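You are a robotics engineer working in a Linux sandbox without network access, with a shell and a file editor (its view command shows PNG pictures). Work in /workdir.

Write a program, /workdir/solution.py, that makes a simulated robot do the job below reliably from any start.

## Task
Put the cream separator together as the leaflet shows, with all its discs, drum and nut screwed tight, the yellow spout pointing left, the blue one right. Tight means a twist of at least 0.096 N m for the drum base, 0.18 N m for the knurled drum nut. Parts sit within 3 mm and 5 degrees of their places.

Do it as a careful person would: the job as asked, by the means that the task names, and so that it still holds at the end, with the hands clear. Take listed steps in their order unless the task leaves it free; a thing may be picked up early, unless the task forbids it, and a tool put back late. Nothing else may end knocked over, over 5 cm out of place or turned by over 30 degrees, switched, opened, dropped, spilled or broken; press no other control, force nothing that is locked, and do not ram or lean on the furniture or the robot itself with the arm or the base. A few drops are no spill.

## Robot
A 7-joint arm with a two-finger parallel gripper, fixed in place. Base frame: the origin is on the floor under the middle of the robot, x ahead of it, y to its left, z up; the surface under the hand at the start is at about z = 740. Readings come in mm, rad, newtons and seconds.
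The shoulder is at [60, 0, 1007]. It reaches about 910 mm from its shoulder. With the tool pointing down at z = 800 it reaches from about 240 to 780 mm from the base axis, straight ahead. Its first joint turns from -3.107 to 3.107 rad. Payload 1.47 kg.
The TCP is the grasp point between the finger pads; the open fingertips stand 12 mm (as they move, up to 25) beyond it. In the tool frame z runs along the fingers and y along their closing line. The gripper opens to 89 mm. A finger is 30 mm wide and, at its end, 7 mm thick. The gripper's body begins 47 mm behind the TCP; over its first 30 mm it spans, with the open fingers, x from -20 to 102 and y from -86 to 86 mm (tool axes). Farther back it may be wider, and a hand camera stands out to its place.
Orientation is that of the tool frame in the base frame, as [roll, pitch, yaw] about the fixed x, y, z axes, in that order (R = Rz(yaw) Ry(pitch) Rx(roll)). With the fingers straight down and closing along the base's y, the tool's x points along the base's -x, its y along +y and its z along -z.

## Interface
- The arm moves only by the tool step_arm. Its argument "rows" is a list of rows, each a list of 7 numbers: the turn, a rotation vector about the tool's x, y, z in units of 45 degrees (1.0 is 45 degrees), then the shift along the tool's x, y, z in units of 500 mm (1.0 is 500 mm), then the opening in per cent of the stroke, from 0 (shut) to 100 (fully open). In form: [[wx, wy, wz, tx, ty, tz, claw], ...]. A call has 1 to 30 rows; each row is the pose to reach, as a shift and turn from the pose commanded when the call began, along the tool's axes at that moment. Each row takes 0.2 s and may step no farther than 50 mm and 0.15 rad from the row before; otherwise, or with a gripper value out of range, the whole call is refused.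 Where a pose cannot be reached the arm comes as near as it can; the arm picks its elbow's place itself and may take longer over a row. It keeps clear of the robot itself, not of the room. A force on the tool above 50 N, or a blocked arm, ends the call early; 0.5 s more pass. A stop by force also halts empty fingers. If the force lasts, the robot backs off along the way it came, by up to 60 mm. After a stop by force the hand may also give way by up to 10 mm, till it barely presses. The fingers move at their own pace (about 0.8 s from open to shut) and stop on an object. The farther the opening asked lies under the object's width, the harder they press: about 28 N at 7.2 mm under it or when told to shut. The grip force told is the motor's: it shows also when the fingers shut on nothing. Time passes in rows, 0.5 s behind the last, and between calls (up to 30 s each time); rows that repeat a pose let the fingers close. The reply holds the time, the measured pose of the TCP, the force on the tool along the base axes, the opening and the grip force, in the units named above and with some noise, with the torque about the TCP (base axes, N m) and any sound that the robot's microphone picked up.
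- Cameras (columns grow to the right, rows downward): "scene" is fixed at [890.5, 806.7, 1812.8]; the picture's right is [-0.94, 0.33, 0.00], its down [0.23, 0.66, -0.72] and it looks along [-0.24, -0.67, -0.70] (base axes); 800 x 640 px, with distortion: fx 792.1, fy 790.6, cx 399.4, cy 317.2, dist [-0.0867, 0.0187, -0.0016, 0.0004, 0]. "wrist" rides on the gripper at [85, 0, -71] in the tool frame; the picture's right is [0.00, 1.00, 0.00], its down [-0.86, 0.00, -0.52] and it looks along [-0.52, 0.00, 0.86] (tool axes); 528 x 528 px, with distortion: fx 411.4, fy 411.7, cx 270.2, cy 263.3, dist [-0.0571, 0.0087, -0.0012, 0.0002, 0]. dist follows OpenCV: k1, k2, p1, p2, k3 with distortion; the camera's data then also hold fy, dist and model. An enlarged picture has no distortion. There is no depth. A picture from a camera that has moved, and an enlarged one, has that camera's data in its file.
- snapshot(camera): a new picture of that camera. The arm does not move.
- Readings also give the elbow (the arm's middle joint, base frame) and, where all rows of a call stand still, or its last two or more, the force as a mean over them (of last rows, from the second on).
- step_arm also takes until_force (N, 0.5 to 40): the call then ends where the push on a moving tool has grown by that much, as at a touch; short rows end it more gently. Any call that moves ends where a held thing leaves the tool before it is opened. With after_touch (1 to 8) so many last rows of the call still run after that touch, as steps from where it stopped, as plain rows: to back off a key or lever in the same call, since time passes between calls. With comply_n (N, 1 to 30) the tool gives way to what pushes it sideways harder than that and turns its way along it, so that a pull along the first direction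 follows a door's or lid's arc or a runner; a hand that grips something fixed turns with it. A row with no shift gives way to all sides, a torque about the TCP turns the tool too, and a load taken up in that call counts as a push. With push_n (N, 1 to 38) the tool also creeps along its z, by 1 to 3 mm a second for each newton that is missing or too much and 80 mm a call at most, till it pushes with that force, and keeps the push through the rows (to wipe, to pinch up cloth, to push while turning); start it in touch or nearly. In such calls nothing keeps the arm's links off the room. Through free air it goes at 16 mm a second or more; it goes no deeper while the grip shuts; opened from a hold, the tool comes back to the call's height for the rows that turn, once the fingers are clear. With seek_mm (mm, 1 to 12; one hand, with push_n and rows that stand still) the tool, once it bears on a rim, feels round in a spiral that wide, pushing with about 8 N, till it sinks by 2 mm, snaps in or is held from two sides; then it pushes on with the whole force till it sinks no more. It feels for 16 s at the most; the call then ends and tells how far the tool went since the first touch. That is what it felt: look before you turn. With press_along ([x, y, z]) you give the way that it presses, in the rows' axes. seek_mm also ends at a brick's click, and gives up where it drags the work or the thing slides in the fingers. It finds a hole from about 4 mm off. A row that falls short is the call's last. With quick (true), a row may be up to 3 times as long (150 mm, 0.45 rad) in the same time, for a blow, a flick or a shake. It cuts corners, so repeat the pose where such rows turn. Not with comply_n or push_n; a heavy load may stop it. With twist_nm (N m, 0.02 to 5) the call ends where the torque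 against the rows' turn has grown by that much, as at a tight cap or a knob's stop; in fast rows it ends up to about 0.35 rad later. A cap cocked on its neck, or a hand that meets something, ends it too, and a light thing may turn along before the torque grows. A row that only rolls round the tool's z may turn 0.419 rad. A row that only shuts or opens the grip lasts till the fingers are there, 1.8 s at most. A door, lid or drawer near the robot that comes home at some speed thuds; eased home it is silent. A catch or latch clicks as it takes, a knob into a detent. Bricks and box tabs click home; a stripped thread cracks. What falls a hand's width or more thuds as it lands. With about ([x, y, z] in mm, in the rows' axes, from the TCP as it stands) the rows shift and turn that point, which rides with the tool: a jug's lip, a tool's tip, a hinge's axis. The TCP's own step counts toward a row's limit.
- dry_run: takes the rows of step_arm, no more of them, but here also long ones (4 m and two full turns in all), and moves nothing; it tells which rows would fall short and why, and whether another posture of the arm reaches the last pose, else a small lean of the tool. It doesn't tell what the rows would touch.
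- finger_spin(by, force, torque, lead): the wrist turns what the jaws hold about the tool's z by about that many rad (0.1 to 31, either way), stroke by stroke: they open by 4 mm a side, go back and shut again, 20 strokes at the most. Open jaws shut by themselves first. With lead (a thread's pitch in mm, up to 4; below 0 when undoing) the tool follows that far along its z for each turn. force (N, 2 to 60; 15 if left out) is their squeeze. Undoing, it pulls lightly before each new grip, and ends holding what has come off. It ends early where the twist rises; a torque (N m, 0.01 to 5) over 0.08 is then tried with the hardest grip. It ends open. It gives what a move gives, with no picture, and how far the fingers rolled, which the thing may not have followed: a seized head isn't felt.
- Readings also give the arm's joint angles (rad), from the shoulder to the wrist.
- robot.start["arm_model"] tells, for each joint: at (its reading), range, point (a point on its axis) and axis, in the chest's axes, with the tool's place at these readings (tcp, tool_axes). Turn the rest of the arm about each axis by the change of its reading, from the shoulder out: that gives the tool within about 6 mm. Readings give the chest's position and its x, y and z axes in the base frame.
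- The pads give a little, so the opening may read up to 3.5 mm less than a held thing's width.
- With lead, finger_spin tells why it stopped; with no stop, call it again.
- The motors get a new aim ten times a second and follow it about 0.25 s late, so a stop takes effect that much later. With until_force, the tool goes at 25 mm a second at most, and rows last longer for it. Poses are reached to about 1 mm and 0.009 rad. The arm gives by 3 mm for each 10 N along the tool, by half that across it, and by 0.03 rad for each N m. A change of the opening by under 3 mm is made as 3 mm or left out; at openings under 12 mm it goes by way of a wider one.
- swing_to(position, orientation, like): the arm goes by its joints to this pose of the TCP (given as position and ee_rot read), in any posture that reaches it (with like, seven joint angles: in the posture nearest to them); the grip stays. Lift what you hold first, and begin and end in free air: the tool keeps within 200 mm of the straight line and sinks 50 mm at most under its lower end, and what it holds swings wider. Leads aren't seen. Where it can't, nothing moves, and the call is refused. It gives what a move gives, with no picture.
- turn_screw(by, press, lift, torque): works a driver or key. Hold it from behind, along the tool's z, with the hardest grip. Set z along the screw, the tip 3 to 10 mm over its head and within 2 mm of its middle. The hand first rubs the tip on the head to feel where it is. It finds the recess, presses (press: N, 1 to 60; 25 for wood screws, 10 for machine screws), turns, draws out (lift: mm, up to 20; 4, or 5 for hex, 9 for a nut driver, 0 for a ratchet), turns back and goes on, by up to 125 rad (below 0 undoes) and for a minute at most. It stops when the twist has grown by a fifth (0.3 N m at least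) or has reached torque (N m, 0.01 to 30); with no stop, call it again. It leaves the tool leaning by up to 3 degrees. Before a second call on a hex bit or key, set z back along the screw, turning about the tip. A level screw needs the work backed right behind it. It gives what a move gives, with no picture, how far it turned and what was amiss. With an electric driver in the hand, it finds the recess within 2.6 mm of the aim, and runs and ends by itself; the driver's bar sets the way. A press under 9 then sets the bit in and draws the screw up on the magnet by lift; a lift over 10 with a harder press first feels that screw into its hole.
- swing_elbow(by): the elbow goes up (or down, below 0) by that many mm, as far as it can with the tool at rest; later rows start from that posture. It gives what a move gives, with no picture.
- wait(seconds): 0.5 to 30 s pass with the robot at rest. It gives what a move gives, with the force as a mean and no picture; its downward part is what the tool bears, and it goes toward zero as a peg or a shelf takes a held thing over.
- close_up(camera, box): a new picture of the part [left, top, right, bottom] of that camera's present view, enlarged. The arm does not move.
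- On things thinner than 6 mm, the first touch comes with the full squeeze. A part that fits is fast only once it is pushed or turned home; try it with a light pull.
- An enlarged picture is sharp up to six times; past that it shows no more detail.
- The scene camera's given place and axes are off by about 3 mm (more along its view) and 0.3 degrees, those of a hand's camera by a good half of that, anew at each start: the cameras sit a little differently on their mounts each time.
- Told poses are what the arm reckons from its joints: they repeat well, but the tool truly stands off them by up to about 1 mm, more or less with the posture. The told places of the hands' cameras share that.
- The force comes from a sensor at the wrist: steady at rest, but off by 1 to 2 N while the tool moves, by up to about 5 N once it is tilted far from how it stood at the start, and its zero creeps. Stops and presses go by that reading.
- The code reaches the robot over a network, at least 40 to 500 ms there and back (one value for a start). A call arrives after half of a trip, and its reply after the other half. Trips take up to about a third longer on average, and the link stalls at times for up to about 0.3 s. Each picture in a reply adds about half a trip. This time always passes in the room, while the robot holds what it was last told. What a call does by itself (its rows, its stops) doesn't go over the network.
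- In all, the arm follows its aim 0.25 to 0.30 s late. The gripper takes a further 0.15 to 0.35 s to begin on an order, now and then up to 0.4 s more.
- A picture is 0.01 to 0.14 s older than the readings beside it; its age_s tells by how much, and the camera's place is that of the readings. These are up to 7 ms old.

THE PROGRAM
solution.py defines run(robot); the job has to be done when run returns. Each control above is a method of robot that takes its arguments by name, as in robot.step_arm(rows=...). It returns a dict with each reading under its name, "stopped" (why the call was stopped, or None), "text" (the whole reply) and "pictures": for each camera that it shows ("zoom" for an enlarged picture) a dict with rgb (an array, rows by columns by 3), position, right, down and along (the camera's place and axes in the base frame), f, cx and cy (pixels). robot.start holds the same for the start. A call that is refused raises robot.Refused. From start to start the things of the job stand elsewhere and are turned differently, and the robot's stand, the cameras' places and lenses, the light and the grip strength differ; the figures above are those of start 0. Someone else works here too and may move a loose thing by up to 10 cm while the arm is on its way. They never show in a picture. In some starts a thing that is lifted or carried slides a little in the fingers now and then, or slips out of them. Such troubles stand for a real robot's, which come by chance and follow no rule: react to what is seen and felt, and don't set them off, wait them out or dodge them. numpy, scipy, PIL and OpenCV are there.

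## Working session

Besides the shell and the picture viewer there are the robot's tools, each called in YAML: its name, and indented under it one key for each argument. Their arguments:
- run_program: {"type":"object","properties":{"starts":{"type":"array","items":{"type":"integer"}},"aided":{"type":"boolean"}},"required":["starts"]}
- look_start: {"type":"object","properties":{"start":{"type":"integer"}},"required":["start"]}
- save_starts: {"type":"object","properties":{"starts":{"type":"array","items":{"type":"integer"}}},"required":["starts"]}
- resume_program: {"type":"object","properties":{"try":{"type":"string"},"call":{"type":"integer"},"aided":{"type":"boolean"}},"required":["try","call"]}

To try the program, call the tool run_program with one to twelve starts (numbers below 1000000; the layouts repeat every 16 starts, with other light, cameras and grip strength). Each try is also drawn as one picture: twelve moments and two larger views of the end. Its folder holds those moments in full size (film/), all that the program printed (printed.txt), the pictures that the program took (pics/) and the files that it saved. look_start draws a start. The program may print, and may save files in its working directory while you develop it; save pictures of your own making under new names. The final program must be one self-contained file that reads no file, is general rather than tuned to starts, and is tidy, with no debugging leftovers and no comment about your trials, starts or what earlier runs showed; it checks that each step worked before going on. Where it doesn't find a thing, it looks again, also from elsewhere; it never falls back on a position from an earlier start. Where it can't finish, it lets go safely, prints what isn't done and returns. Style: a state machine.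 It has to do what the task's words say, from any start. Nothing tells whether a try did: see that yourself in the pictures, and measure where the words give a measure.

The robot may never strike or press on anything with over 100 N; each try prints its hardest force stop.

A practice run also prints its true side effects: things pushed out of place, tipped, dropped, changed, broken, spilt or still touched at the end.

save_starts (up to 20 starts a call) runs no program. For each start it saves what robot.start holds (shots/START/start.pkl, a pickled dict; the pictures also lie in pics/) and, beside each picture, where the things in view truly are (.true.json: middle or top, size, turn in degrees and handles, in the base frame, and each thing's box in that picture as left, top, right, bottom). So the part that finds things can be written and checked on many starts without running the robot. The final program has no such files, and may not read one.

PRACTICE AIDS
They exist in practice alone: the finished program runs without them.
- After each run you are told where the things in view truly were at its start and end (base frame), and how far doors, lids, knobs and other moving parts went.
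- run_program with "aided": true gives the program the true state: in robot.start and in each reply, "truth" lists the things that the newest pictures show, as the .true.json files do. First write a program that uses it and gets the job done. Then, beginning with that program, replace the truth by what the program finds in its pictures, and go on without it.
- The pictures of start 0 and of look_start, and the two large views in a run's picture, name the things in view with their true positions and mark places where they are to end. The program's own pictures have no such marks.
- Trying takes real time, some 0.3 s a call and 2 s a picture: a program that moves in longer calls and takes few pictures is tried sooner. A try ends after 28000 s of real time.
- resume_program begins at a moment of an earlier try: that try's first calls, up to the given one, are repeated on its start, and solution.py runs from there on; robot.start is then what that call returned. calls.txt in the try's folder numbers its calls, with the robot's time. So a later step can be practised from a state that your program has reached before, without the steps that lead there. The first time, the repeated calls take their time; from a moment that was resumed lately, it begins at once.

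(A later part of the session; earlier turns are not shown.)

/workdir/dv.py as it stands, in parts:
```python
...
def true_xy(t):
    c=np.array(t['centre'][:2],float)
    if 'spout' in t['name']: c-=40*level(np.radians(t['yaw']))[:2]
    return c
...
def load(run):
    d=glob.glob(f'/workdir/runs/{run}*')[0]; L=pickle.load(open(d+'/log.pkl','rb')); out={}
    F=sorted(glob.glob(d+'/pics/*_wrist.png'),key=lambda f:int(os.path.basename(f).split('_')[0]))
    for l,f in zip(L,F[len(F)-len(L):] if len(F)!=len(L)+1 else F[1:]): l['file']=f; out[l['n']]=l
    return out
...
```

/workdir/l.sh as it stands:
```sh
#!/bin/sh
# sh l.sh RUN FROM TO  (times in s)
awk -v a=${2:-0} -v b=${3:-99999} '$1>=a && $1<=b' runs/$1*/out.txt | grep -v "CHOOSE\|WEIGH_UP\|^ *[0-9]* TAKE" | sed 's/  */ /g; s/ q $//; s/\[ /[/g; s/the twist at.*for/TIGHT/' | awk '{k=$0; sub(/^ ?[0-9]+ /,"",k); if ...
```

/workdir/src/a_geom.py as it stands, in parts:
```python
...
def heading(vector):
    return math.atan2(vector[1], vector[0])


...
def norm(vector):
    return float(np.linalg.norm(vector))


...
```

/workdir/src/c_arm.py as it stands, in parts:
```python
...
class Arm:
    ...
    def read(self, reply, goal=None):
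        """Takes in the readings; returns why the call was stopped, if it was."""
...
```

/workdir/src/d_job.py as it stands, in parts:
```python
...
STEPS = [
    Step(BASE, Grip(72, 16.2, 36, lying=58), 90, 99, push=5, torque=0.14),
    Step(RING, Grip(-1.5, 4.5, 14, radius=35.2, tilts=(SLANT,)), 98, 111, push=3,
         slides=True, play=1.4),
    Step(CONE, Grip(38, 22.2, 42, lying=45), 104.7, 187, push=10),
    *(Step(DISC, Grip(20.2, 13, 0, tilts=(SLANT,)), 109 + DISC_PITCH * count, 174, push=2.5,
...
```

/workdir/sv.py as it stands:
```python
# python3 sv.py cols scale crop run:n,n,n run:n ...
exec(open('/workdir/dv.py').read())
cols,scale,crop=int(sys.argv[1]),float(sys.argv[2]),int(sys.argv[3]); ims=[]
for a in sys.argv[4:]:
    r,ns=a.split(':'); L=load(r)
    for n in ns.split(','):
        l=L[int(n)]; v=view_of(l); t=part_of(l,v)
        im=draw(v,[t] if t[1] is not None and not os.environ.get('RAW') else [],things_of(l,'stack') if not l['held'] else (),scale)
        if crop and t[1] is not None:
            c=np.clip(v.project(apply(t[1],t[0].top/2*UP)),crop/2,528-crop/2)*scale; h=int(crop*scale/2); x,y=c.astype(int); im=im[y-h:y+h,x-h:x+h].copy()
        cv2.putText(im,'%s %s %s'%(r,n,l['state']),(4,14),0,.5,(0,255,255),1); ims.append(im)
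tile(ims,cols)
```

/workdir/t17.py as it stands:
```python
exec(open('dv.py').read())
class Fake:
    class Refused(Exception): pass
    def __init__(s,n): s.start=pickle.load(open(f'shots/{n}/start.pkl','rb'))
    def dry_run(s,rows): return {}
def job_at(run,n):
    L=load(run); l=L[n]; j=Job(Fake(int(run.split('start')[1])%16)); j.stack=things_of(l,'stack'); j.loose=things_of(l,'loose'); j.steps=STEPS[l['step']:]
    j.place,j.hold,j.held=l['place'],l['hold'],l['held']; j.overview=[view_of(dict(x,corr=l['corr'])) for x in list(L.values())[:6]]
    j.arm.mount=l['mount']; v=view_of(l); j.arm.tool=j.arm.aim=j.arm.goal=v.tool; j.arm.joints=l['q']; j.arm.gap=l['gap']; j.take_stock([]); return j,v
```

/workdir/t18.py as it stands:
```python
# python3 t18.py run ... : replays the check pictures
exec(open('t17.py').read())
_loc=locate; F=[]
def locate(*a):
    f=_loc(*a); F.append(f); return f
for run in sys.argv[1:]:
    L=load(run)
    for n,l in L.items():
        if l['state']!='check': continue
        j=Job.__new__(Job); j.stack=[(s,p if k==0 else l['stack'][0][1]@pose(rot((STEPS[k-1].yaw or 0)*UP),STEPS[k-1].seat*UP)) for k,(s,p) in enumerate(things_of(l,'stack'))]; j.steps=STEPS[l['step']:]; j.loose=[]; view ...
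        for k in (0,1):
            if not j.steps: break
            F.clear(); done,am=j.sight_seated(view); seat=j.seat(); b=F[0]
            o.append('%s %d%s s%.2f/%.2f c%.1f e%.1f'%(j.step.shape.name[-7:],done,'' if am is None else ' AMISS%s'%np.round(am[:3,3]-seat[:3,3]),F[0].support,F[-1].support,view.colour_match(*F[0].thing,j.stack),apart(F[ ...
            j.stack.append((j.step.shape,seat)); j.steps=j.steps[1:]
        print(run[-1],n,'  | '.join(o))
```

```bash
cd /workdir; sh l.sh 023_start3 60 135 | head -30; echo; grep -n "blue" runs/023_start4/out.txt | head -3; a=$(grep -m1 "APPROACH blue" runs/023_start4/out.txt | awk '{print $1}'); b=$(grep -m1 "APPROACH yellow" runs/023_start4/out.txt | awk '{print $1}'); sh l.sh 023_start4 $a $b
```

```text
 64 fit #46 housing s0.74 v0.94 d[0.4 0.3 0.3] lean 0.1 rot 0.1 
 69 fit #50 housing s0.80 v1.00 d[0.4 0.9 0.8] lean 0.2 rot 0.7 
 74 fit #54 housing s0.82 v0.89 d[0.1 -0.2 -0.1] lean 0.1 rot 0.1 
 84 lower TOUCH z 876.6 F [-0.2 -0.1 0.4]
 86 calib rim 851.4 [-2.5 0.8 -1. ] [0.3 0.8 1.2] housing [547.9 40.6 740.1] yaw -0.0
 86 stock 19 of 19
 86 APPROACH drum base #59
 86 plan r 361 swivel 1.35 tilt -0.40
 120 fit #64 base s0.58 v1.00 d[-1.9 -2.1 0.3] lean 108.0 rot 1.6 
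 120 fit #64 base s0.76 v1.00 d[-2. -1.6 0.9] lean 108.2 rot 0.5 
 124 fit #68 base s0.74 v0.92 d[0.3 -0.2 0.2] lean 108.1 rot 0.1 
 124 fit #68 base s0.74 v0.92 d[0.3 -0.3 0.2] lean 108.2 rot 0.1 
 130 lower free z 37.7 F [0.5 0.6 -1. ]
 131 fit #72 base s0.69 v0.44 d[-0. -0.6 -0.1] lean 108.6 rot 0.6 
 134 grip (0.0,) 15.6

369:  927 CHOOSE blue spout #519 q [ 0.1  0.5  0.1  1.1 -0.   1.8  0. ]
370:  927 APPROACH blue spout #519 q 
374:  932 TAKE blue spout #524 q 
 927 fit #519 housing s0.82 v0.65 d[-0.2 0.1 -177.4] lean 0.0 rot 0.0 
 927 stack shift [-0.2 0.1 0.8]
 927 fit #519 nut s0.92 v1.00 d[0.4 0.2 1. ] lean 0.1 rot 0.1 
 927 fit #519 nut s0.92 v1.00 d[1. 0.3 1.7] lean 0.1 rot 0.1 
 927 APPROACH blue spout #519
 927 plan r 461 swivel 0.67 tilt -0.00
 932 fit #524 spout s0.47 v0.97 d[-1.8 -0.7 0.7] lean 0.2 rot 1.5 
 932 fit #524 spout s0.95 v0.97 d[-2.3 -0.9 0.6] lean 0.1 rot 0.2 
 936 fit #528 spout s0.84 v0.50 d[-0.5 0.6 -0.3] lean 0.1 rot 0.3 
 939 lower free z -1.2 F [0. -0.1 -0.1]
 940 fit #532 spout s0.65 v0.31 d[-0.6 0. -0.7] lean 0.1 rot 0.1 
 942 grip (0.0,) 4.4
 945 fit #536 spout s0.65 v0.32 d[0.1 0.7 -0.8] lean 0.2 rot 0.3 
 945 fit #536 spout s0.69 v0.30 d[-0. 0.6 -1. ] lean 0.4 rot 0.3 
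 945 PUT_ON blue spout #536
 947 !! Setback stopped in row 7: the held thing left the tool; the commanded pose is now the measured one
 947 RECOVER blue spout #538 q [-0. 0. 0.1 2.1 -0. 1. -0.5]
 950 !! Setback it is not in the fingers
 950 RECOVER blue spout #541 q [-0. -0. 0.1 2.1 -0. 1.1 -0.5]
 952 grip (14,) 14.1
 953 SEARCH blue spout #543
 959 stock 6 of 6
 959 APPROACH blue spout #547
 959 plan r 511 swivel -2.40 tilt -0.00
 969 fit #553 spout s0.40 v0.83 d[-0.8 -0.8 0.4] lean 0.1 rot 0.0 
 969 fit #553 spout s0.55 v0.83 d[-0.4 -2.1 1.2] lean 0.1 rot 1.4 
 972 fit #557 spout s0.26 v0.52 d[0.2 0.3 0.3] lean 0.2 rot 0.1 
 972 !! Setback it is no longer where it was seen
 972 RECOVER blue spout #557 q [-0.8 0.4 0.6 2. -0.3 0.8 2.6]
 974 grip (14,) 14.3
 976 SEARCH blue spout #559
 984 stock 6 of 6
 984 APPROACH blue spout #564
 984 plan r 511 swivel -2.41 tilt -0.00
 995 fit #570 spout s0.64 v0.83 d[-1.4 -0.1 1. ] lean 0.2 rot 0.1 
 995 fit #570 spout s0.64 v0.83 d[-1.5 -0.1 1.1] lean 0.2 rot 0.1 
 999 fit #574 spout s0.44 v0.51 d[0.9 -0.2 0.1] lean 0.4 rot 0.6 
 1002 lower free z 4.5 F [0.1 -0.3 0.1]
 1003 fit #578 spout s0.36 v0.32 d[0.8 0.2 -0.4] lean 0.2 rot 0.5 
 1005 grip (0.0,) 5.3
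 1008 fit #582 spout s0.51 v0.31 d[0.6 0.1 -0.7] lean 1.1 rot 1.1 
 1008 fit #582 spout s0.59 v0.31 d[2.3 1.6 -2.5] lean 2.9 rot 2.8 
 1008 PUT_ON blue spout #582
 1018 fit #587 spout s0.58 v0.32 d[-0.3 -0. -0.7] lean 0.1 rot 0.0 
 1018 fit #587 spout s0.63 v0.31 d[-0.9 -0.8 -1.6] lean 1.0 rot 0.9 
 1018 fit #587 housing s0.72 v0.53 d[-0.7 0.6 0. ] lean 0.0 rot 0.0 
 1018 stack shift [-0.7 0.6 0. ]
 1024 lower free z 116.7 F [0.1 -0.2 -0.9]
 1027 lower TOUCH z 105.1 F [-0.2 -0.2 1.1]
 1029 grip (14,) 14.1
 1031 CHECK blue spout #593
 1034 fit #597 housing s0.84 v0.37 d[-0.1 0.6 -102.9] lean 0.0 rot 90.0 
 1034 stack shift [-0.1 0.6 2.4]
 1034 fit #597 spout s0.76 v0.90 d[0.9 1.5 0.8] lean 0.5 rot 0.7 
 1034 fit #597 spout s0.60 v0.91 d[-0.3 -0.2 0.6] lean 1.1 rot 1.1 
 1034 APPROACH yellow spout #597
 1034 plan r 692 swivel -0.16 tilt -0.00
```

```bash
cd /workdir && sh l.sh 023_start3 134 150 | head -12; python3 - <<'E'
import pickle
L=pickle.load(open('runs/023_start4/log.pkl','rb'))
for l in L:
    if 519<l['n']<600: print(l['n'],l['state'],[(t['name'],t['centre'],t['yaw'],t['tilt']) for t in l['truth'] if 'milk spout' in t['name']])
L=pickle.load(open('runs/023_start3/log.pkl','rb'))
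for l in L:
    if 59<l['n']<85: print(l['n'],l['state'],l['tool'][:3,3].round(),[(t['name'],t['centre'],t['yaw'],t['tilt']) for t in l['truth'] if 'base' in t['name']])
E
python3 sv.py 3 1 0 023_start4:547,553,597 023_start3:72,76,79
```

```text
 134 grip (0.0,) 15.6
 137 fit #76 base s0.32 v0.17 d[0.3 -0.3 0.6] lean 108.4 rot 0.6 
 137 fit #76 base s0.46 v0.25 d[2.1 1.1 6.3] lean 112.9 rot 5.4 
 137 SET_DOWN drum base #76
 146 fit #80 base s0.38 v0.24 d[0.2 0.4 0.3] lean 13.8 rot 0.7 
 146 fit #80 base s0.38 v0.13 d[-49.1 -12.6 53.9] lean 90.9 rot 76.6 
 146 !! Setback it does not show in the fingers
 146 RECOVER drum base #80 q [-1. 1. -0.8 1.6 1.7 1.9 -2.3]
 149 fit #83 base s0.39 v0.25 d[0.4 -0.3 0.3] lean 13.8 rot 0.7 
 149 fit #83 base s0.31 v0.13 d[-47.3 -12. 49.5] lean 89.1 rot 75.2 
 149 !! Setback it does not show in the fingers
 149 RECOVER drum base #83 q [-1. 1. -0.8 1.6 1.7 1.9 -2.3]
524 approach [('milk spout', [547.0, -159.0, 764.0], -90.0, 0)]
528 take [('milk spout', [547.0, -159.0, 764.0], -90.0, 0)]
532 take [('milk spout', [547.0, -159.0, 764.0], -90.0, 0)]
536 weigh_up [('milk spout', [548.0, -159.0, 794.0], -89.0, 0)]
541 weigh_up [('milk spout', [528.0, -93.0, 768.0], -87.0, 4)]
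547 search [('milk spout', [528.0, -93.0, 768.0], -87.0, 4)]
553 approach [('milk spout', [528.0, -93.0, 768.0], -87.0, 4)]
557 take [('milk spout', [528.0, -93.0, 768.0], -87.0, 4)]
564 search [('milk spout', [528.0, -93.0, 768.0], -87.0, 4)]
570 approach [('milk spout', [528.0, -93.0, 768.0], -87.0, 4)]
574 take [('milk spout', [528.0, -93.0, 768.0], -87.0, 4)]
578 take [('milk spout', [528.0, -93.0, 768.0], -87.0, 4)]
582 weigh_up [('milk spout', [529.0, -94.0, 797.0], -86.0, 2)]
587 put_on [('milk spout', [534.0, 127.0, 966.0], 109.0, 1)]
597 check [('milk spout', [535.0, 128.0, 869.0], 109.0, 0)]
64 approach [392.  78. 896.] []
68 take [418.  27. 858.] []
72 take [418.  27. 780.] []
76 weigh_up [418.  27. 810.] []
80 set_down [ 317. -539.  848.] []
83 weigh_up [ 316. -539.  864.] []Traceback (most recent call last):
  File "/workdir/sv.py", line 7, in <module>
    l=L[int(n)]; v=view_of(l); t=part_of(l,v)
      ~^^^^^^^^
KeyError: 79
```

View /workdir/v/a.png

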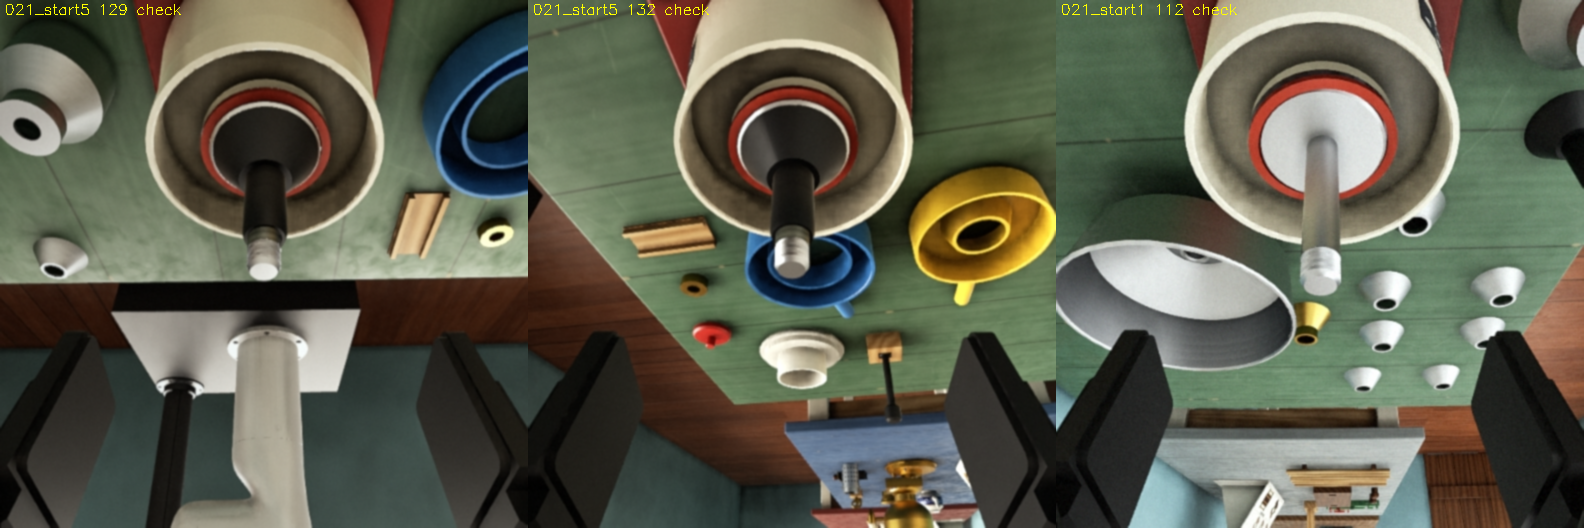

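```bash
cd /workdir && python3 sv.py 3 1 0 023_start4:547,553,597 023_start3:72,76,80
```

```text
(no output)
```

View /workdir/v/a.png

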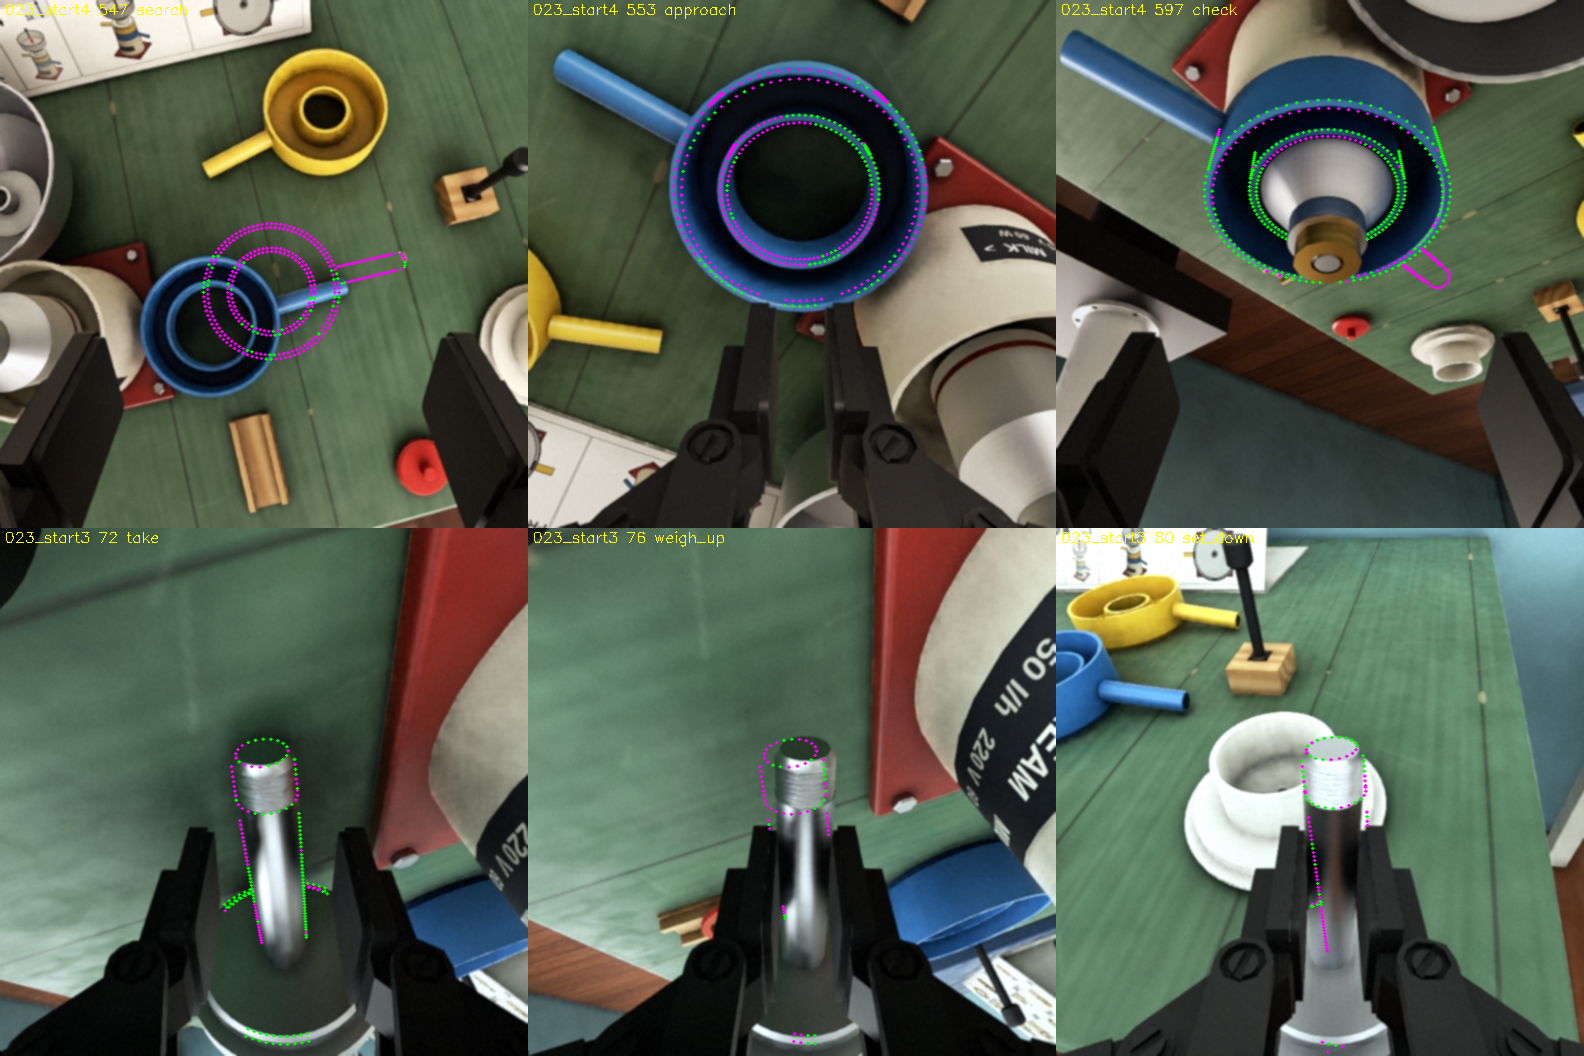

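```bash
cd /workdir && for s in 0 4; do echo == $s; grep -n "!!\|PRESS\|NUDGE\|SOUND\|OUT OF\|dry" runs/023_start$s/out.txt | cut -c1-150; done; grep -n "!!\|PRESS\|NUDGE\|SOUND\|OUT OF\|dry" runs/023_start1/out.txt | cut -c1-150; python3 - <<'E'
import pickle
for s in (0,4):
  L=pickle.load(open(f'runs/023_start{s}/log.pkl','rb'))
  for l in L:
    if l['step']==15: print(s,l['n'],l['state'],l['tool'][:3,3].round(),round(l['gap']),[(t['centre'],t['tilt']) for t in l['truth'] if 'chamber' in t['name']])
E
```

```text
== 0
194:  533 PRESS steel disc #293 q 
437: 1171 !! Setback stopped in row 6: the held thing left the tool; the commanded pose is now the measured one
440: 1174 !! Setback it is not in the fingers
== 4
22:   96 !! Setback it is no longer where it was seen
139:  368 PRESS steel disc #214 q 
383:  947 !! Setback stopped in row 7: the held thing left the tool; the commanded pose is now the measured one
386:  950 !! Setback it is not in the fingers
398:  972 !! Setback it is no longer where it was seen
470: 1099 !! Setback stopped in row 10: the held thing left the tool; the commanded pose is now the measured one
473: 1102 !! Setback it is not in the fingers
0 603 approach [  -4. -543.  927.] 89 [([-7.0, -539.0, 767.0], 0)]
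0 607 take [  -7. -540.  819.] 89 [([-7.0, -539.0, 767.0], 0)]
0 611 take [  -7. -540.  796.] 89 [([-7.0, -539.0, 767.0], 0)]
0 616 weigh_up [  -7. -540.  841.] 0 [([-3.0, -541.0, 767.0], 0)]
0 622 search [ 1.000e+00 -4.890e+02  1.083e+03] 89 [([-3.0, -541.0, 767.0], 0)]
0 627 approach [  -1. -547.  928.] 89 [([-3.0, -541.0, 767.0], 0)]
0 631 take [  -2. -543.  819.] 89 [([-3.0, -541.0, 767.0], 0)]
0 635 take [  -2. -542.  796.] 89 [([-3.0, -541.0, 767.0], 0)]
0 639 weigh_up [  -2. -542.  826.] 74 [([-3.0, -541.0, 797.0], 0)]
0 643 put_on [ 418. -290. 1000.] 74 [([417.0, -290.0, 971.0], 0)]
0 654 check [ 475. -286. 1095.] 89 [([416.0, -289.0, 948.0], 0)]
4 635 approach [ 425. -391.  926.] 89 [([421.0, -389.0, 767.0], 0)]
4 639 take [ 421. -388.  819.] 89 [([421.0, -389.0, 767.0], 0)]
4 644 take [ 421. -388.  795.] 89 [([421.0, -389.0, 767.0], 0)]
4 648 weigh_up [ 422. -388.  825.] 74 [([421.0, -389.0, 797.0], 0)]
4 653 weigh_up [ 526. -226.  978.] 0 [([507.0, -322.0, 767.0], 0)]
4 659 search [ 386. -350. 1081.] 89 [([507.0, -322.0, 767.0], 0)]
4 664 approach [ 509. -326.  926.] 89 [([507.0, -322.0, 767.0], 0)]
4 668 take [ 507. -321.  819.] 89 [([507.0, -322.0, 767.0], 0)]
4 672 take [ 508. -321.  795.] 89 [([507.0, -322.0, 767.0], 0)]
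4 676 weigh_up [ 507. -321.  824.] 75 [([507.0, -322.0, 796.0], 0)]
4 680 put_on [ 548.   90. 1000.] 74 [([548.0, 89.0, 971.0], 0)]
4 691 check [ 568.   37. 1095.] 89 [([549.0, 89.0, 948.0], 0)]
```

```bash
cd /workdir && python3 t18.py 023_start0 023_start1 023_start4 | grep -v "^. [0-9]* el disc 1" | cut -c1-90
```

```text
0 123 um base 1 s0.84/0.84 c1.0 e0.3  | er ring 0 s0.79/0.80 c0.0 e1.6
0 154 er ring 1 s0.92/0.91 c1.0 e0.5  | sc cone 0 s0.49/0.80 c0.0 e1.2
0 187 sc cone 1 s0.90/0.80 c0.9 e0.2  | el disc 0 s0.83/0.83 c0.1 e0.2
0 284 el disc 0 s0.31/0.31 c1.0 e0.1  | el disc 0 s0.21/0.21 c1.0 e0.4
0 288 el disc 0 s0.28/0.28 c1.0 e0.2  | el disc 0 s0.24/0.24 c1.0 e0.3
0 293 el disc 0 s0.29/0.29 c1.0 e0.1  | el disc 0 s0.25/0.25 c1.0 e0.1
0 463 ss disc 1 s0.89/0.89 c1.0 e0.4  | m cover 0 s0.41/0.43 c0.3 e0.5
0 495 m cover 1 s0.92/0.91 c1.0 e0.1  | rum nut 0 s0.25/0.42 c0.0 e2.0
0 533 rum nut 1 s0.94/0.94 c0.9 e0.4  | e spout 0 s0.23/0.26 c0.0 e1.2
0 565 e spout 1 s0.89/0.59 c1.0 e1.6  | w spout 0 s0.22/0.23 c0.0 e0.6
0 597 w spout 1 s0.89/0.90 c1.0 e0.1  | chamber 0 s0.29/0.26 c0.1 e1.9
0 654 chamber 1 s0.79/0.79 c1.0 e0.7  | float 0 s0.35/0.35 c0.0 e1.6
0 686 float 1 s0.79/0.80 c1.0 e1.7  | bowl 0 s0.24/0.25 c0.5 e2.9
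0 717 bowl 1 s0.82/0.82 c0.9 e0.7  | ilk tap 0 s0.16/0.16 c0.1 e1.9
0 748 ilk tap 1 s0.91/0.93 c0.8 e2.3
1 95 um base 1 s0.82/0.83 c1.0 e0.4  | er ring 0 s0.79/0.78 c0.0 e1.7
1 128 er ring 1 s0.91/0.92 c1.0 e0.2  | sc cone 0 s0.50/0.79 c0.0 e0.9
1 164 sc cone 1 s0.86/0.86 c0.7 e1.1  | el disc 0 s0.86/0.86 c0.4 e0.5
1 417 ss disc 1 s0.75/0.80 c0.9 e0.5  | m cover 0 s0.40/0.42 c0.3 e0.8
1 448 m cover 1 s0.93/0.93 c1.0 e0.7  | rum nut 0 s0.23/0.31 c0.0 e2.1
1 485 rum nut 1 s0.94/0.95 c0.9 e0.9  | e spout 0 s0.30/0.31 c0.1 e1.7
1 517 e spout 1 s0.90/0.70 c1.0 e0.9  | w spout 0 s0.24/0.23 c0.0 e1.5
1 549 w spout 1 s0.83/0.84 c1.0 e0.1  | chamber 0 s0.25/0.23 c0.1 e1.6
1 582 chamber 1 s0.73/0.74 c1.0 e0.8  | float 0 s0.29/0.38 c0.0 e1.8
1 614 float 1 s0.80/0.81 c1.0 e1.8  | bowl 0 s0.14/0.27 c0.4 e1.3
1 646 bowl 1 s0.79/0.80 c0.9 e1.2  | ilk tap 0 s0.16/0.13 c0.0 e1.8
1 677 ilk tap 1 s0.85/0.86 c0.8 e0.9
4 110 um base 1 s0.78/0.78 c1.0 e0.1  | er ring 0 s0.47/0.71 c0.0 e1.4
4 141 er ring 1 s0.96/0.95 c1.0 e0.2  | sc cone 0 s0.52/0.76 c0.0 e1.2
4 173 sc cone 1 s0.79/0.76 c0.8 e0.3  | el disc 0 s0.83/0.83 c0.2 e0.3
4 205 el disc 0 s0.52/0.52 c0.2 e0.2  | el disc 0 s0.51/0.51 c0.2 e0.2
4 209 el disc 0 s0.00/0.00 c0.0 e0.0  | el disc 0 s0.42/0.42 c0.2 e0.2
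4 214 el disc 0 s0.00/0.00 c0.0 e0.0  | el disc 0 s0.45/0.45 c0.1 e0.3
4 448 ss disc 1 s0.87/0.87 c1.0 e0.8  | m cover 0 s0.32/0.36 c0.3 e1.9
4 480 m cover 1 s0.91/0.91 c1.0 e0.5  | rum nut 0 s0.28/0.41 c0.0 e2.1
4 519 rum nut 1 s0.92/0.92 c0.9 e0.7  | e spout 0 s0.23/0.23 c0.0 e1.4
4 597 e spout 1 s0.76/0.60 c1.0 e1.3  | w spout 0 s0.23/0.29 c0.0 e1.3
4 630 w spout 1 s0.91/0.91 c1.0 e0.3  | chamber 0 s0.25/0.26 c0.0 e1.6
4 691 chamber 1 s0.79/0.54 c0.9 e0.9  | float 0 s0.23/0.45 c0.0 e2.3
4 723 float 1 s0.76/0.77 c1.0 e1.2  | bowl 0 s0.15/0.20 c0.4 e1.5
4 755 bowl 1 s0.74/0.71 c0.8 e0.4  | ilk tap 0 s0.20/0.15 c0.2 e1.5
4 790 ilk tap 1 s0.78/0.80 c0.9 e1.4
```

```bash
cd /workdir && cat > t23.py <<'E'
# true offsets of stacked parts from the drum base / nut, in check pictures
exec(open('dv.py').read())
for run in sys.argv[1:]:
    L=pickle.load(open(glob.glob(f'runs/{run}*')[0]+'/log.pkl','rb')); H=L[-1]['stack'][0][1]; print(run,'housing',H[:3,3],'yaw %.1f'%math.degrees(heading(H[:3,0])))
    for l in L:
        if l['state']=='check' and l['step']>=11 and l['truth']:
            print(' ',l['n'],STEPS[l['step']].shape.name[-6:],' '.join('%s(%.0f,%.0f,%.0f t%d)'%(t['name'][-6:],*(true_xy(t)-H[:2,3]),t['centre'][2],t['tilt']) for t in l['truth'] if norm(true_xy(t)-H[:2,3])<15 and 'disc' not in t['name']))
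E
python3 t23.py 023_start0 023_start1 023_start4; a=$(grep -m1 "APPROACH float #" runs/023_start0/out.txt | awk '{print $1}'); sh l.sh 023_start0 $((a-25)) $((a+40))
```

```text
023_start0 housing [ 416.94 -288.43  740.36] yaw -45.0
  495  cover r ring(-1,0,840 t0)  cover(-1,-1,880 t0)
  533 um nut r ring(-1,0,840 t0)  cover(-1,-1,880 t0)
  565  spout r ring(-1,0,840 t0)  cover(-1,-1,880 t0)  spout(-2,-1,869 t0)
  597  spout r ring(-1,0,840 t0)  cover(-1,-1,880 t0)  spout(-2,-1,869 t0)  spout(-1,-1,907 t0)
  654 hamber r ring(-1,0,840 t0)  cover(-1,-1,880 t0)  spout(-2,-1,869 t0)  spout(-1,-1,907 t0) hamber(-1,-1,948 t0)
  686 float r ring(-1,0,840 t0)  cover(-1,-1,880 t0)  spout(-2,-1,869 t0)  spout(-1,-1,907 t0) hamber(-1,-1,948 t0) float(1,-2,953 t0)
  717 bowl r ring(-1,0,840 t0)  cover(-1,-1,880 t0)  spout(-2,-1,869 t0)  spout(-1,-1,907 t0) hamber(-1,0,948 t0) float(0,0,953 t0) r bowl(-2,-1,1019 t0)
  748 lk tap r ring(-1,0,840 t0)  cover(-1,-1,880 t0)  spout(-2,-1,869 t0)  spout(-1,-1,907 t0) hamber(-3,0,948 t0) float(-1,0,953 t0) r bowl(-3,0,1019 t0)
023_start1 housing [ 597.26 -110.83  739.52] yaw 0.0
  448  cover r ring(1,1,840 t0)  cover(2,1,880 t0)
  485 um nut r ring(1,1,840 t0)  cover(2,1,880 t0)
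  517  spout r ring(1,1,840 t0)  cover(2,1,880 t0)  spout(1,1,869 t0)
  549  spout r ring(1,1,840 t0)  cover(2,1,880 t0)  spout(1,1,869 t0)  spout(0,1,907 t0)
  582 hamber r ring(1,1,840 t0)  cover(2,1,880 t0)  spout(1,1,869 t0)  spout(0,1,907 t0) hamber(1,1,948 t0)
  614 float r ring(1,1,840 t0)  cover(2,1,880 t0)  spout(1,1,869 t0)  spout(0,1,907 t0) hamber(1,1,948 t0) float(2,-1,953 t0)
  646 bowl r ring(1,1,840 t0)  cover(2,1,880 t0)  spout(1,1,869 t0)  spout(0,1,907 t0) hamber(1,1,948 t0) float(1,-1,953 t0) r bowl(-0,1,1019 t0)
  677 lk tap r ring(1,1,840 t0)  cover(2,1,880 t0)  spout(1,1,869 t0)  spout(0,1,907 t0) hamber(1,1,948 t0) float(1,-1,953 t0) r bowl(-0,1,1019 t0)
023_start4 housing [547.95  90.4  739.57] yaw 0.0
  480  cover r ring(0,-0,840 t0)  cover(1,-0,880 t0)
  519 um nut r ring(0,-0,840 t0)  cover(1,-0,880 t0)
  597  spout r ring(0,-0,840 t0)  cover(1,-0,880 t0)  spout(0,-0,869 t0)
  630  spout r ring(0,-0,840 t0)  cover(1,-0,880 t0)  spout(0,-0,869 t0)  spout(1,-1,907 t0)
  691 hamber r ring(0,-0,840 t0)  cover(1,-0,880 t0)  spout(0,-0,869 t0)  spout(1,-1,907 t0) hamber(1,-1,948 t0)
  723 float r ring(0,-0,840 t0)  cover(1,-0,880 t0)  spout(0,-0,869 t0)  spout(1,-1,907 t0) hamber(1,-1,948 t0) float(2,-0,953 t0)
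  755 bowl r ring(0,-0,840 t0)  cover(1,-0,880 t0)  spout(0,-0,869 t0)  spout(1,-1,907 t0) hamber(1,-0,948 t0) float(2,-0,953 t0) r bowl(0,-0,1019 t0)
  790 lk tap r ring(0,-0,840 t0)  cover(1,-0,880 t0)  spout(0,-0,869 t0)  spout(0,-1,907 t0) hamber(-1,-0,948 t0) float(0,-0,953 t0) r bowl(-2,-0,1019 t0)
 1204 fit #639 chamber s0.70 v0.84 d[0. -0. -0.4] lean 0.2 rot 0.2 true [-1.2 1.3 0.8] tilt 0
 1204 fit #639 chamber s0.68 v0.84 d[0. -0. -0.5] lean 0.1 rot 0.1 true [-1.2 1.3 0.9] tilt 0
 1204 PUT_ON float chamber #639
 1211 fit #643 chamber s0.68 v0.84 d[0. -0. -0.1] lean 0.2 rot 0.1 true [-1. -0.4 1.1] tilt 0
 1211 fit #643 chamber s0.69 v0.84 d[-0. -0. -0.] lean 0.2 rot 0.0 true [-1. -0.4 1. ] tilt 0
 1211 fit #643 spout s0.79 v0.14 d[0.5 -0.4 0.6] lean 0.0 rot 0.0 true [26.6 27.8 -0.9] tilt 0
 1211 stack shift [0. -0. 0.]
 1214 lower free z 193.7 F [0. -0.3 -0.7]
 1218 lower free z 179.9 F [-0.5 1. 3.6]
 1220 grip (89.0,) 88.8
 1222 CHECK float chamber #650
 1226 fit #654 spout s0.92 v0.20 d[0.6 -0.5 -33.8] lean 0.0 rot 90.0 true [26.5 28. -0.9] tilt 0
 1226 stack shift [0.6 -0.5 0.6]
 1226 fit #654 chamber s0.79 v1.00 d[1.3 -0.6 0.1] lean 0.2 rot 0.2 true [-2.2 -0. -0.2] tilt 0
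 1226 fit #654 chamber s0.79 v1.00 d[1.2 -0.7 -0.1] lean 0.3 rot 0.3 true [-2.1 -0. -0. ] tilt 0
 1226 APPROACH float #654
 1226 plan r 397 swivel 0.02 tilt -0.00
 1234 fit #659 float s0.77 v1.00 d[-1.7 0.8 -1. ] lean 0.1 rot 0.0 true [-0.9 0.6 0.9] tilt 0
 1234 fit #659 float s0.78 v1.00 d[-1.7 0.8 -1. ] lean 0.0 rot 0.0 true [-0.9 0.6 0.9] tilt 0
 1238 fit #663 float s0.86 v0.87 d[-0.1 0.2 -0.5] lean 0.1 rot 0.1 true [-0.8 0.3 1.4] tilt 0
 1242 lower free z -1.8 F [0.1 0.2 0.3]
 1243 fit #667 float s0.93 v0.82 d[-0.4 0.2 -0.2] lean 0.0 rot 0.1 true [-0.3 0.1 1.6] tilt 0
 1245 grip (0.0,) 12.7
 1249 fit #671 float s0.93 v0.73 d[0.2 0.4 -0.3] lean 0.2 rot 0.3 true [-0.9 0.8 1.8] tilt 0
 1249 PUT_ON float #671
 1256 fit #675 float s0.84 v0.73 d[0. 0.1 0. ] lean 0.2 rot 0.2 true [-0.5 -0.7 1.7] tilt 0
 1256 fit #675 chamber s0.67 v0.81 d[0.8 -0.8 -0.6] lean 0.0 rot 0.0 true [-1.7 0.2 0.5] tilt 0
 1256 stack shift [0.8 -0.8 -0.6]
 1260 lower free z 210.7 F [0.1 0.1 -0.3]
 1264 lower TOUCH z 197.2 F [-0.1 0.3 0.1]
 1266 grip (24,) 23.7
```

```bash
cd /workdir && for s in 0 4 1; do a=$(grep -m1 "APPROACH milk" runs/023_start$s/out.txt | awk '{print $1}'); sh l.sh 023_start$s $((a+1)) $((a+60)) | grep -v "APPR\|grip"; done; python3 sv.py 3 1 0 023_start0:734,738,748 023_start4:776,780,790
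```

```text
 1326 fit #722 tap s0.29 v1.00 d[0.7 -0.9 -0.3] lean 0.6 rot 0.4 
 1326 fit #722 tap s0.85 v1.00 d[3.9 -3.4 -0.8] lean 0.6 rot 1.4 
 1330 fit #726 tap s0.82 v1.00 d[-0.1 -2.1 0.3] lean 1.8 rot 1.2 
 1330 fit #726 tap s0.82 v1.00 d[-0.1 -2. 0.3] lean 1.7 rot 1.1 
 1334 lower free z 4.3 F [-0.2 0. -0.1]
 1335 fit #730 tap s0.75 v1.00 d[-0.2 -1.3 0.4] lean 2.3 rot 0.6 
 1341 fit #734 tap s0.84 v0.83 d[0.7 -0.6 0.8] lean 1.7 rot 0.3 
 1341 PUT_ON milk tap #734
 1348 fit #738 tap s0.86 v0.83 d[-0.5 0.6 -0.6] lean 0.2 rot 0.0 
 1348 fit #738 bowl s0.82 v0.76 d[-0.4 -0.2 -0.8] lean 0.0 rot 0.0 true [-1.6 -0.3 0.4] tilt 0
 1348 stack shift [-0.4 -0.2 -0.8]
 1353 lower free z 259.1 F [0. -0.3 -0.8]
 1358 lower free z 238.3 F [-0.4 0.1 -0.7]
 1361 CHECK milk tap #744
 1367 fit #748 bowl s0.48 v0.98 d[-0.5 1. -9.8] lean 0.0 rot 0.0 true [-2.4 -0.6 0.9] tilt 0
 1367 stack shift [-0. 0. -0.]
 1367 fit #748 tap s0.91 v0.90 d[-1.9 1.2 0.1] lean 0.1 rot 0.1 
 1367 fit #748 tap s0.93 v0.88 d[-4.4 -3.1 1.8] lean 1.4 rot 1.4 
 1367 FINISH milk tap #748
 1373 END
 1247 fit #763 tap s0.58 v1.00 d[-1.5 1.7 -0.6] lean 0.1 rot 0.8 
 1247 fit #763 tap s0.81 v1.00 d[-2.7 2.4 -0.4] lean 1.4 rot 0.9 
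 1250 fit #767 tap s0.82 v1.00 d[0.9 -0.3 0.3] lean 2.0 rot 0.7 
 1254 lower free z 3.2 F [-0.4 0. -0.2]
 1255 fit #771 tap s0.79 v1.00 d[0.1 -0.5 0.4] lean 2.2 rot 0.2 
 1260 fit #775 tap s0.87 v0.80 d[0.2 -1. 1. ] lean 2.0 rot 0.5 
 1260 PUT_ON milk tap #775
 1266 fit #779 tap s0.84 v0.80 d[-0.6 -0.2 -0.4] lean 0.2 rot 0.0 
 1266 fit #779 bowl s0.85 v0.79 d[0.1 0.6 -1.2] lean 0.0 rot 0.0 true [-0.1 -1. 1.6] tilt 0
 1266 stack shift [0.1 0.6 -1.2]
 1272 lower free z 258.7 F [-0.2 0. -0.2]
 1276 lower free z 237.6 F [-0.2 -0.3 -0.1]
 1280 CHECK milk tap #786
 1284 fit #790 bowl s0.83 v0.93 d[-1.4 0.5 -9.7] lean 0.0 rot 0.0 true [-0.5 -0.9 1.6] tilt 0
 1284 stack shift [-1.4 0.5 -1.2]
 1284 fit #790 tap s0.78 v0.98 d[-2.5 1.4 -1.4] lean 0.4 rot 0.4 
 1284 fit #790 tap s0.80 v0.95 d[-0.2 1.9 -2.2] lean 1.5 rot 1.5 
 1284 FINISH milk tap #790
 1287 END
 1171 fit #651 tap s0.57 v1.00 d[2.8 -1.6 0.5] lean 1.0 rot 1.4 
 1171 fit #651 tap s0.90 v1.00 d[2. -1.8 -1.7] lean 1.5 rot 0.8 
 1175 fit #655 tap s0.85 v1.00 d[4.6 -3.8 -0.5] lean 1.5 rot 3.0 
 1179 lower free z 3.7 F [0.6 0.7 0.3]
 1180 fit #659 tap s0.85 v1.00 d[-0.1 -0.4 0.2] lean 1.8 rot 0.2 
 1185 fit #663 tap s0.79 v0.76 d[-0.5 -1. 0.4] lean 1.9 rot 0.6 
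 1185 PUT_ON milk tap #663
 1192 fit #667 tap s0.86 v0.77 d[-1.9 0.3 -0.3] lean 0.8 rot 0.9 
 1192 fit #667 bowl s0.89 v0.75 d[-0.1 0.1 -1.3] lean 0.0 rot 0.0 true [-0.2 0.8 1.7] tilt 0
 1192 stack shift [-0.1 0.1 -1.3]
 1198 lower free z 258.8 F [1.4 0.8 -0.3]
 1202 lower free z 238.0 F [1.2 0.7 0.4]
 1206 CHECK milk tap #673
 1213 fit #677 bowl s0.76 v0.97 d[-0.1 0.5 -9.3] lean 0.0 rot 0.0 true [-0.2 0.4 1.2] tilt 0
 1213 stack shift [-0.1 0.5 -0.8]
 1213 fit #677 tap s0.85 v0.92 d[-0. 1.4 -0.7] lean 0.2 rot 0.2 
 1213 fit #677 tap s0.86 v0.87 d[-3.4 -2.6 0.6] lean 1.9 rot 1.9 
 1213 FINISH milk tap #677
 1219 ENDTraceback (most recent call last):
  File "/workdir/sv.py", line 7, in <module>
    l=L[int(n)]; v=view_of(l); t=part_of(l,v)
      ~^^^^^^^^
KeyError: 776
```

View /workdir/v/a.png

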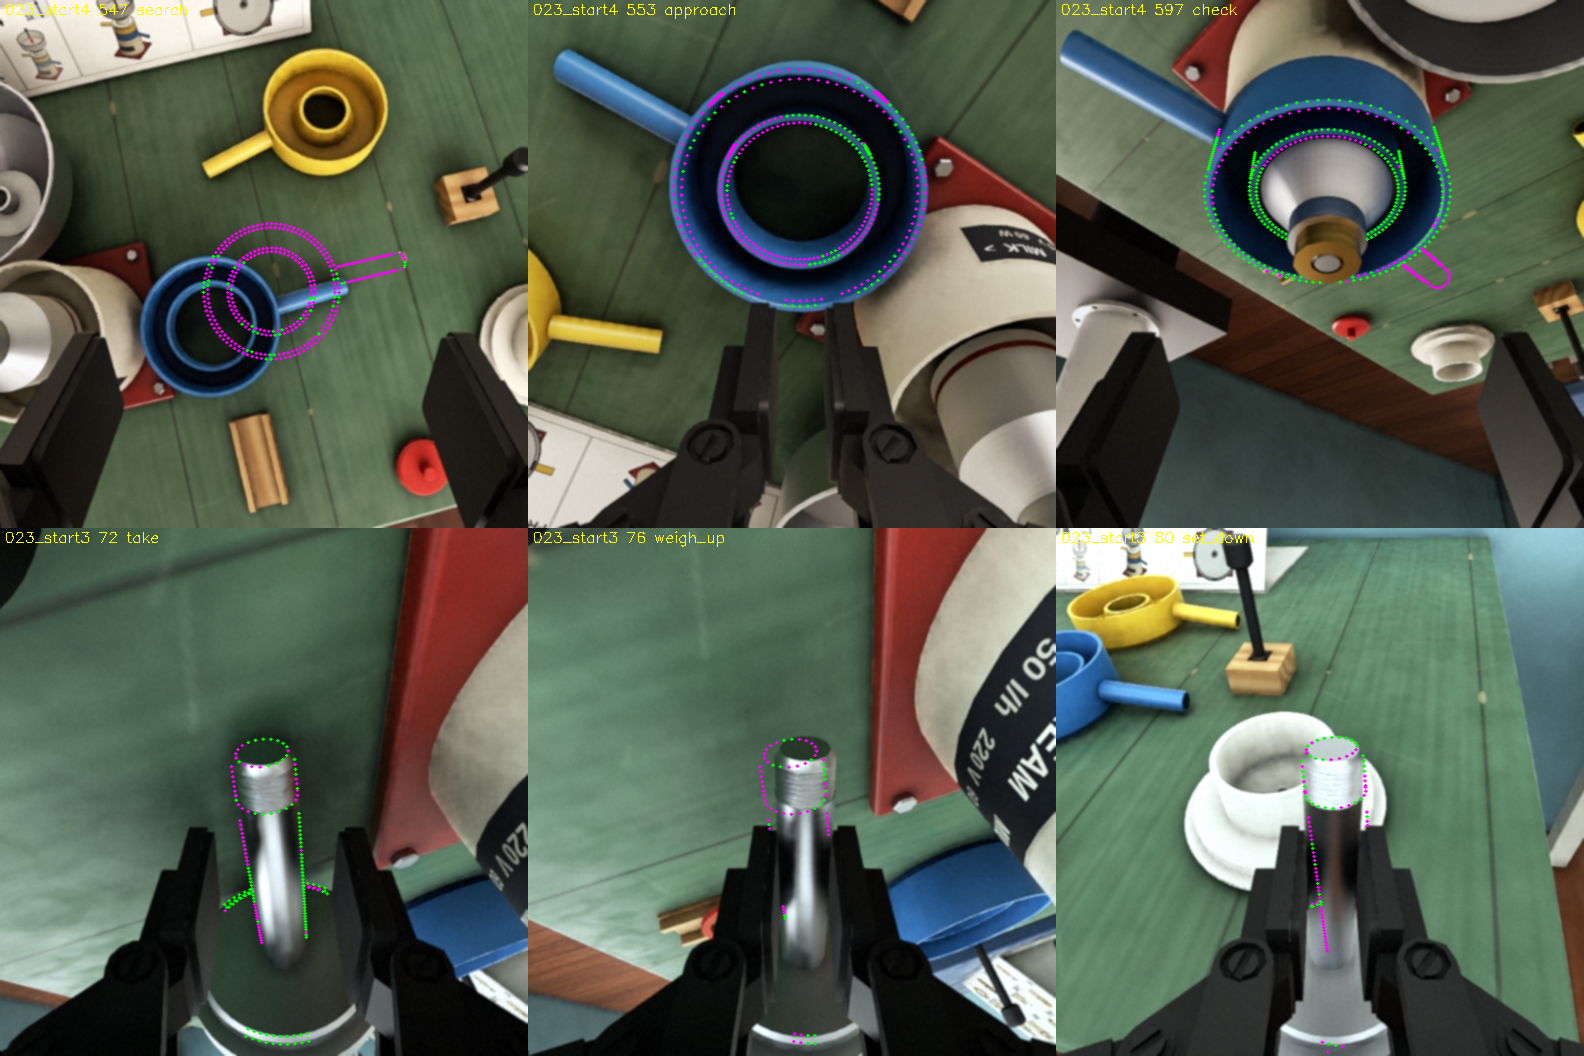

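```bash
cd /workdir && sed -i 's/l=L\[int(n)\]; v=/n=min(L,key=lambda k:abs(k-int(n))); l=L[n]; v=/' sv.py && rm v/a.png && python3 sv.py 4 2 200 023_start0:734,738 023_start4:775,779 && cp v/a.png v/b.png && RAW=1 python3 sv.py 4 2 200 023_start0:734,738 023_start4:775,779 && python3 -c "
import cv2,numpy as np
a=cv2.imread('v/a.png'); cv2.imwrite('v/a.png',np.vstack([np.clip((a/255.)**.6*255,0,255).astype('u1'),cv2.imread('v/b.png')]))"
```

```text
(no output)
```

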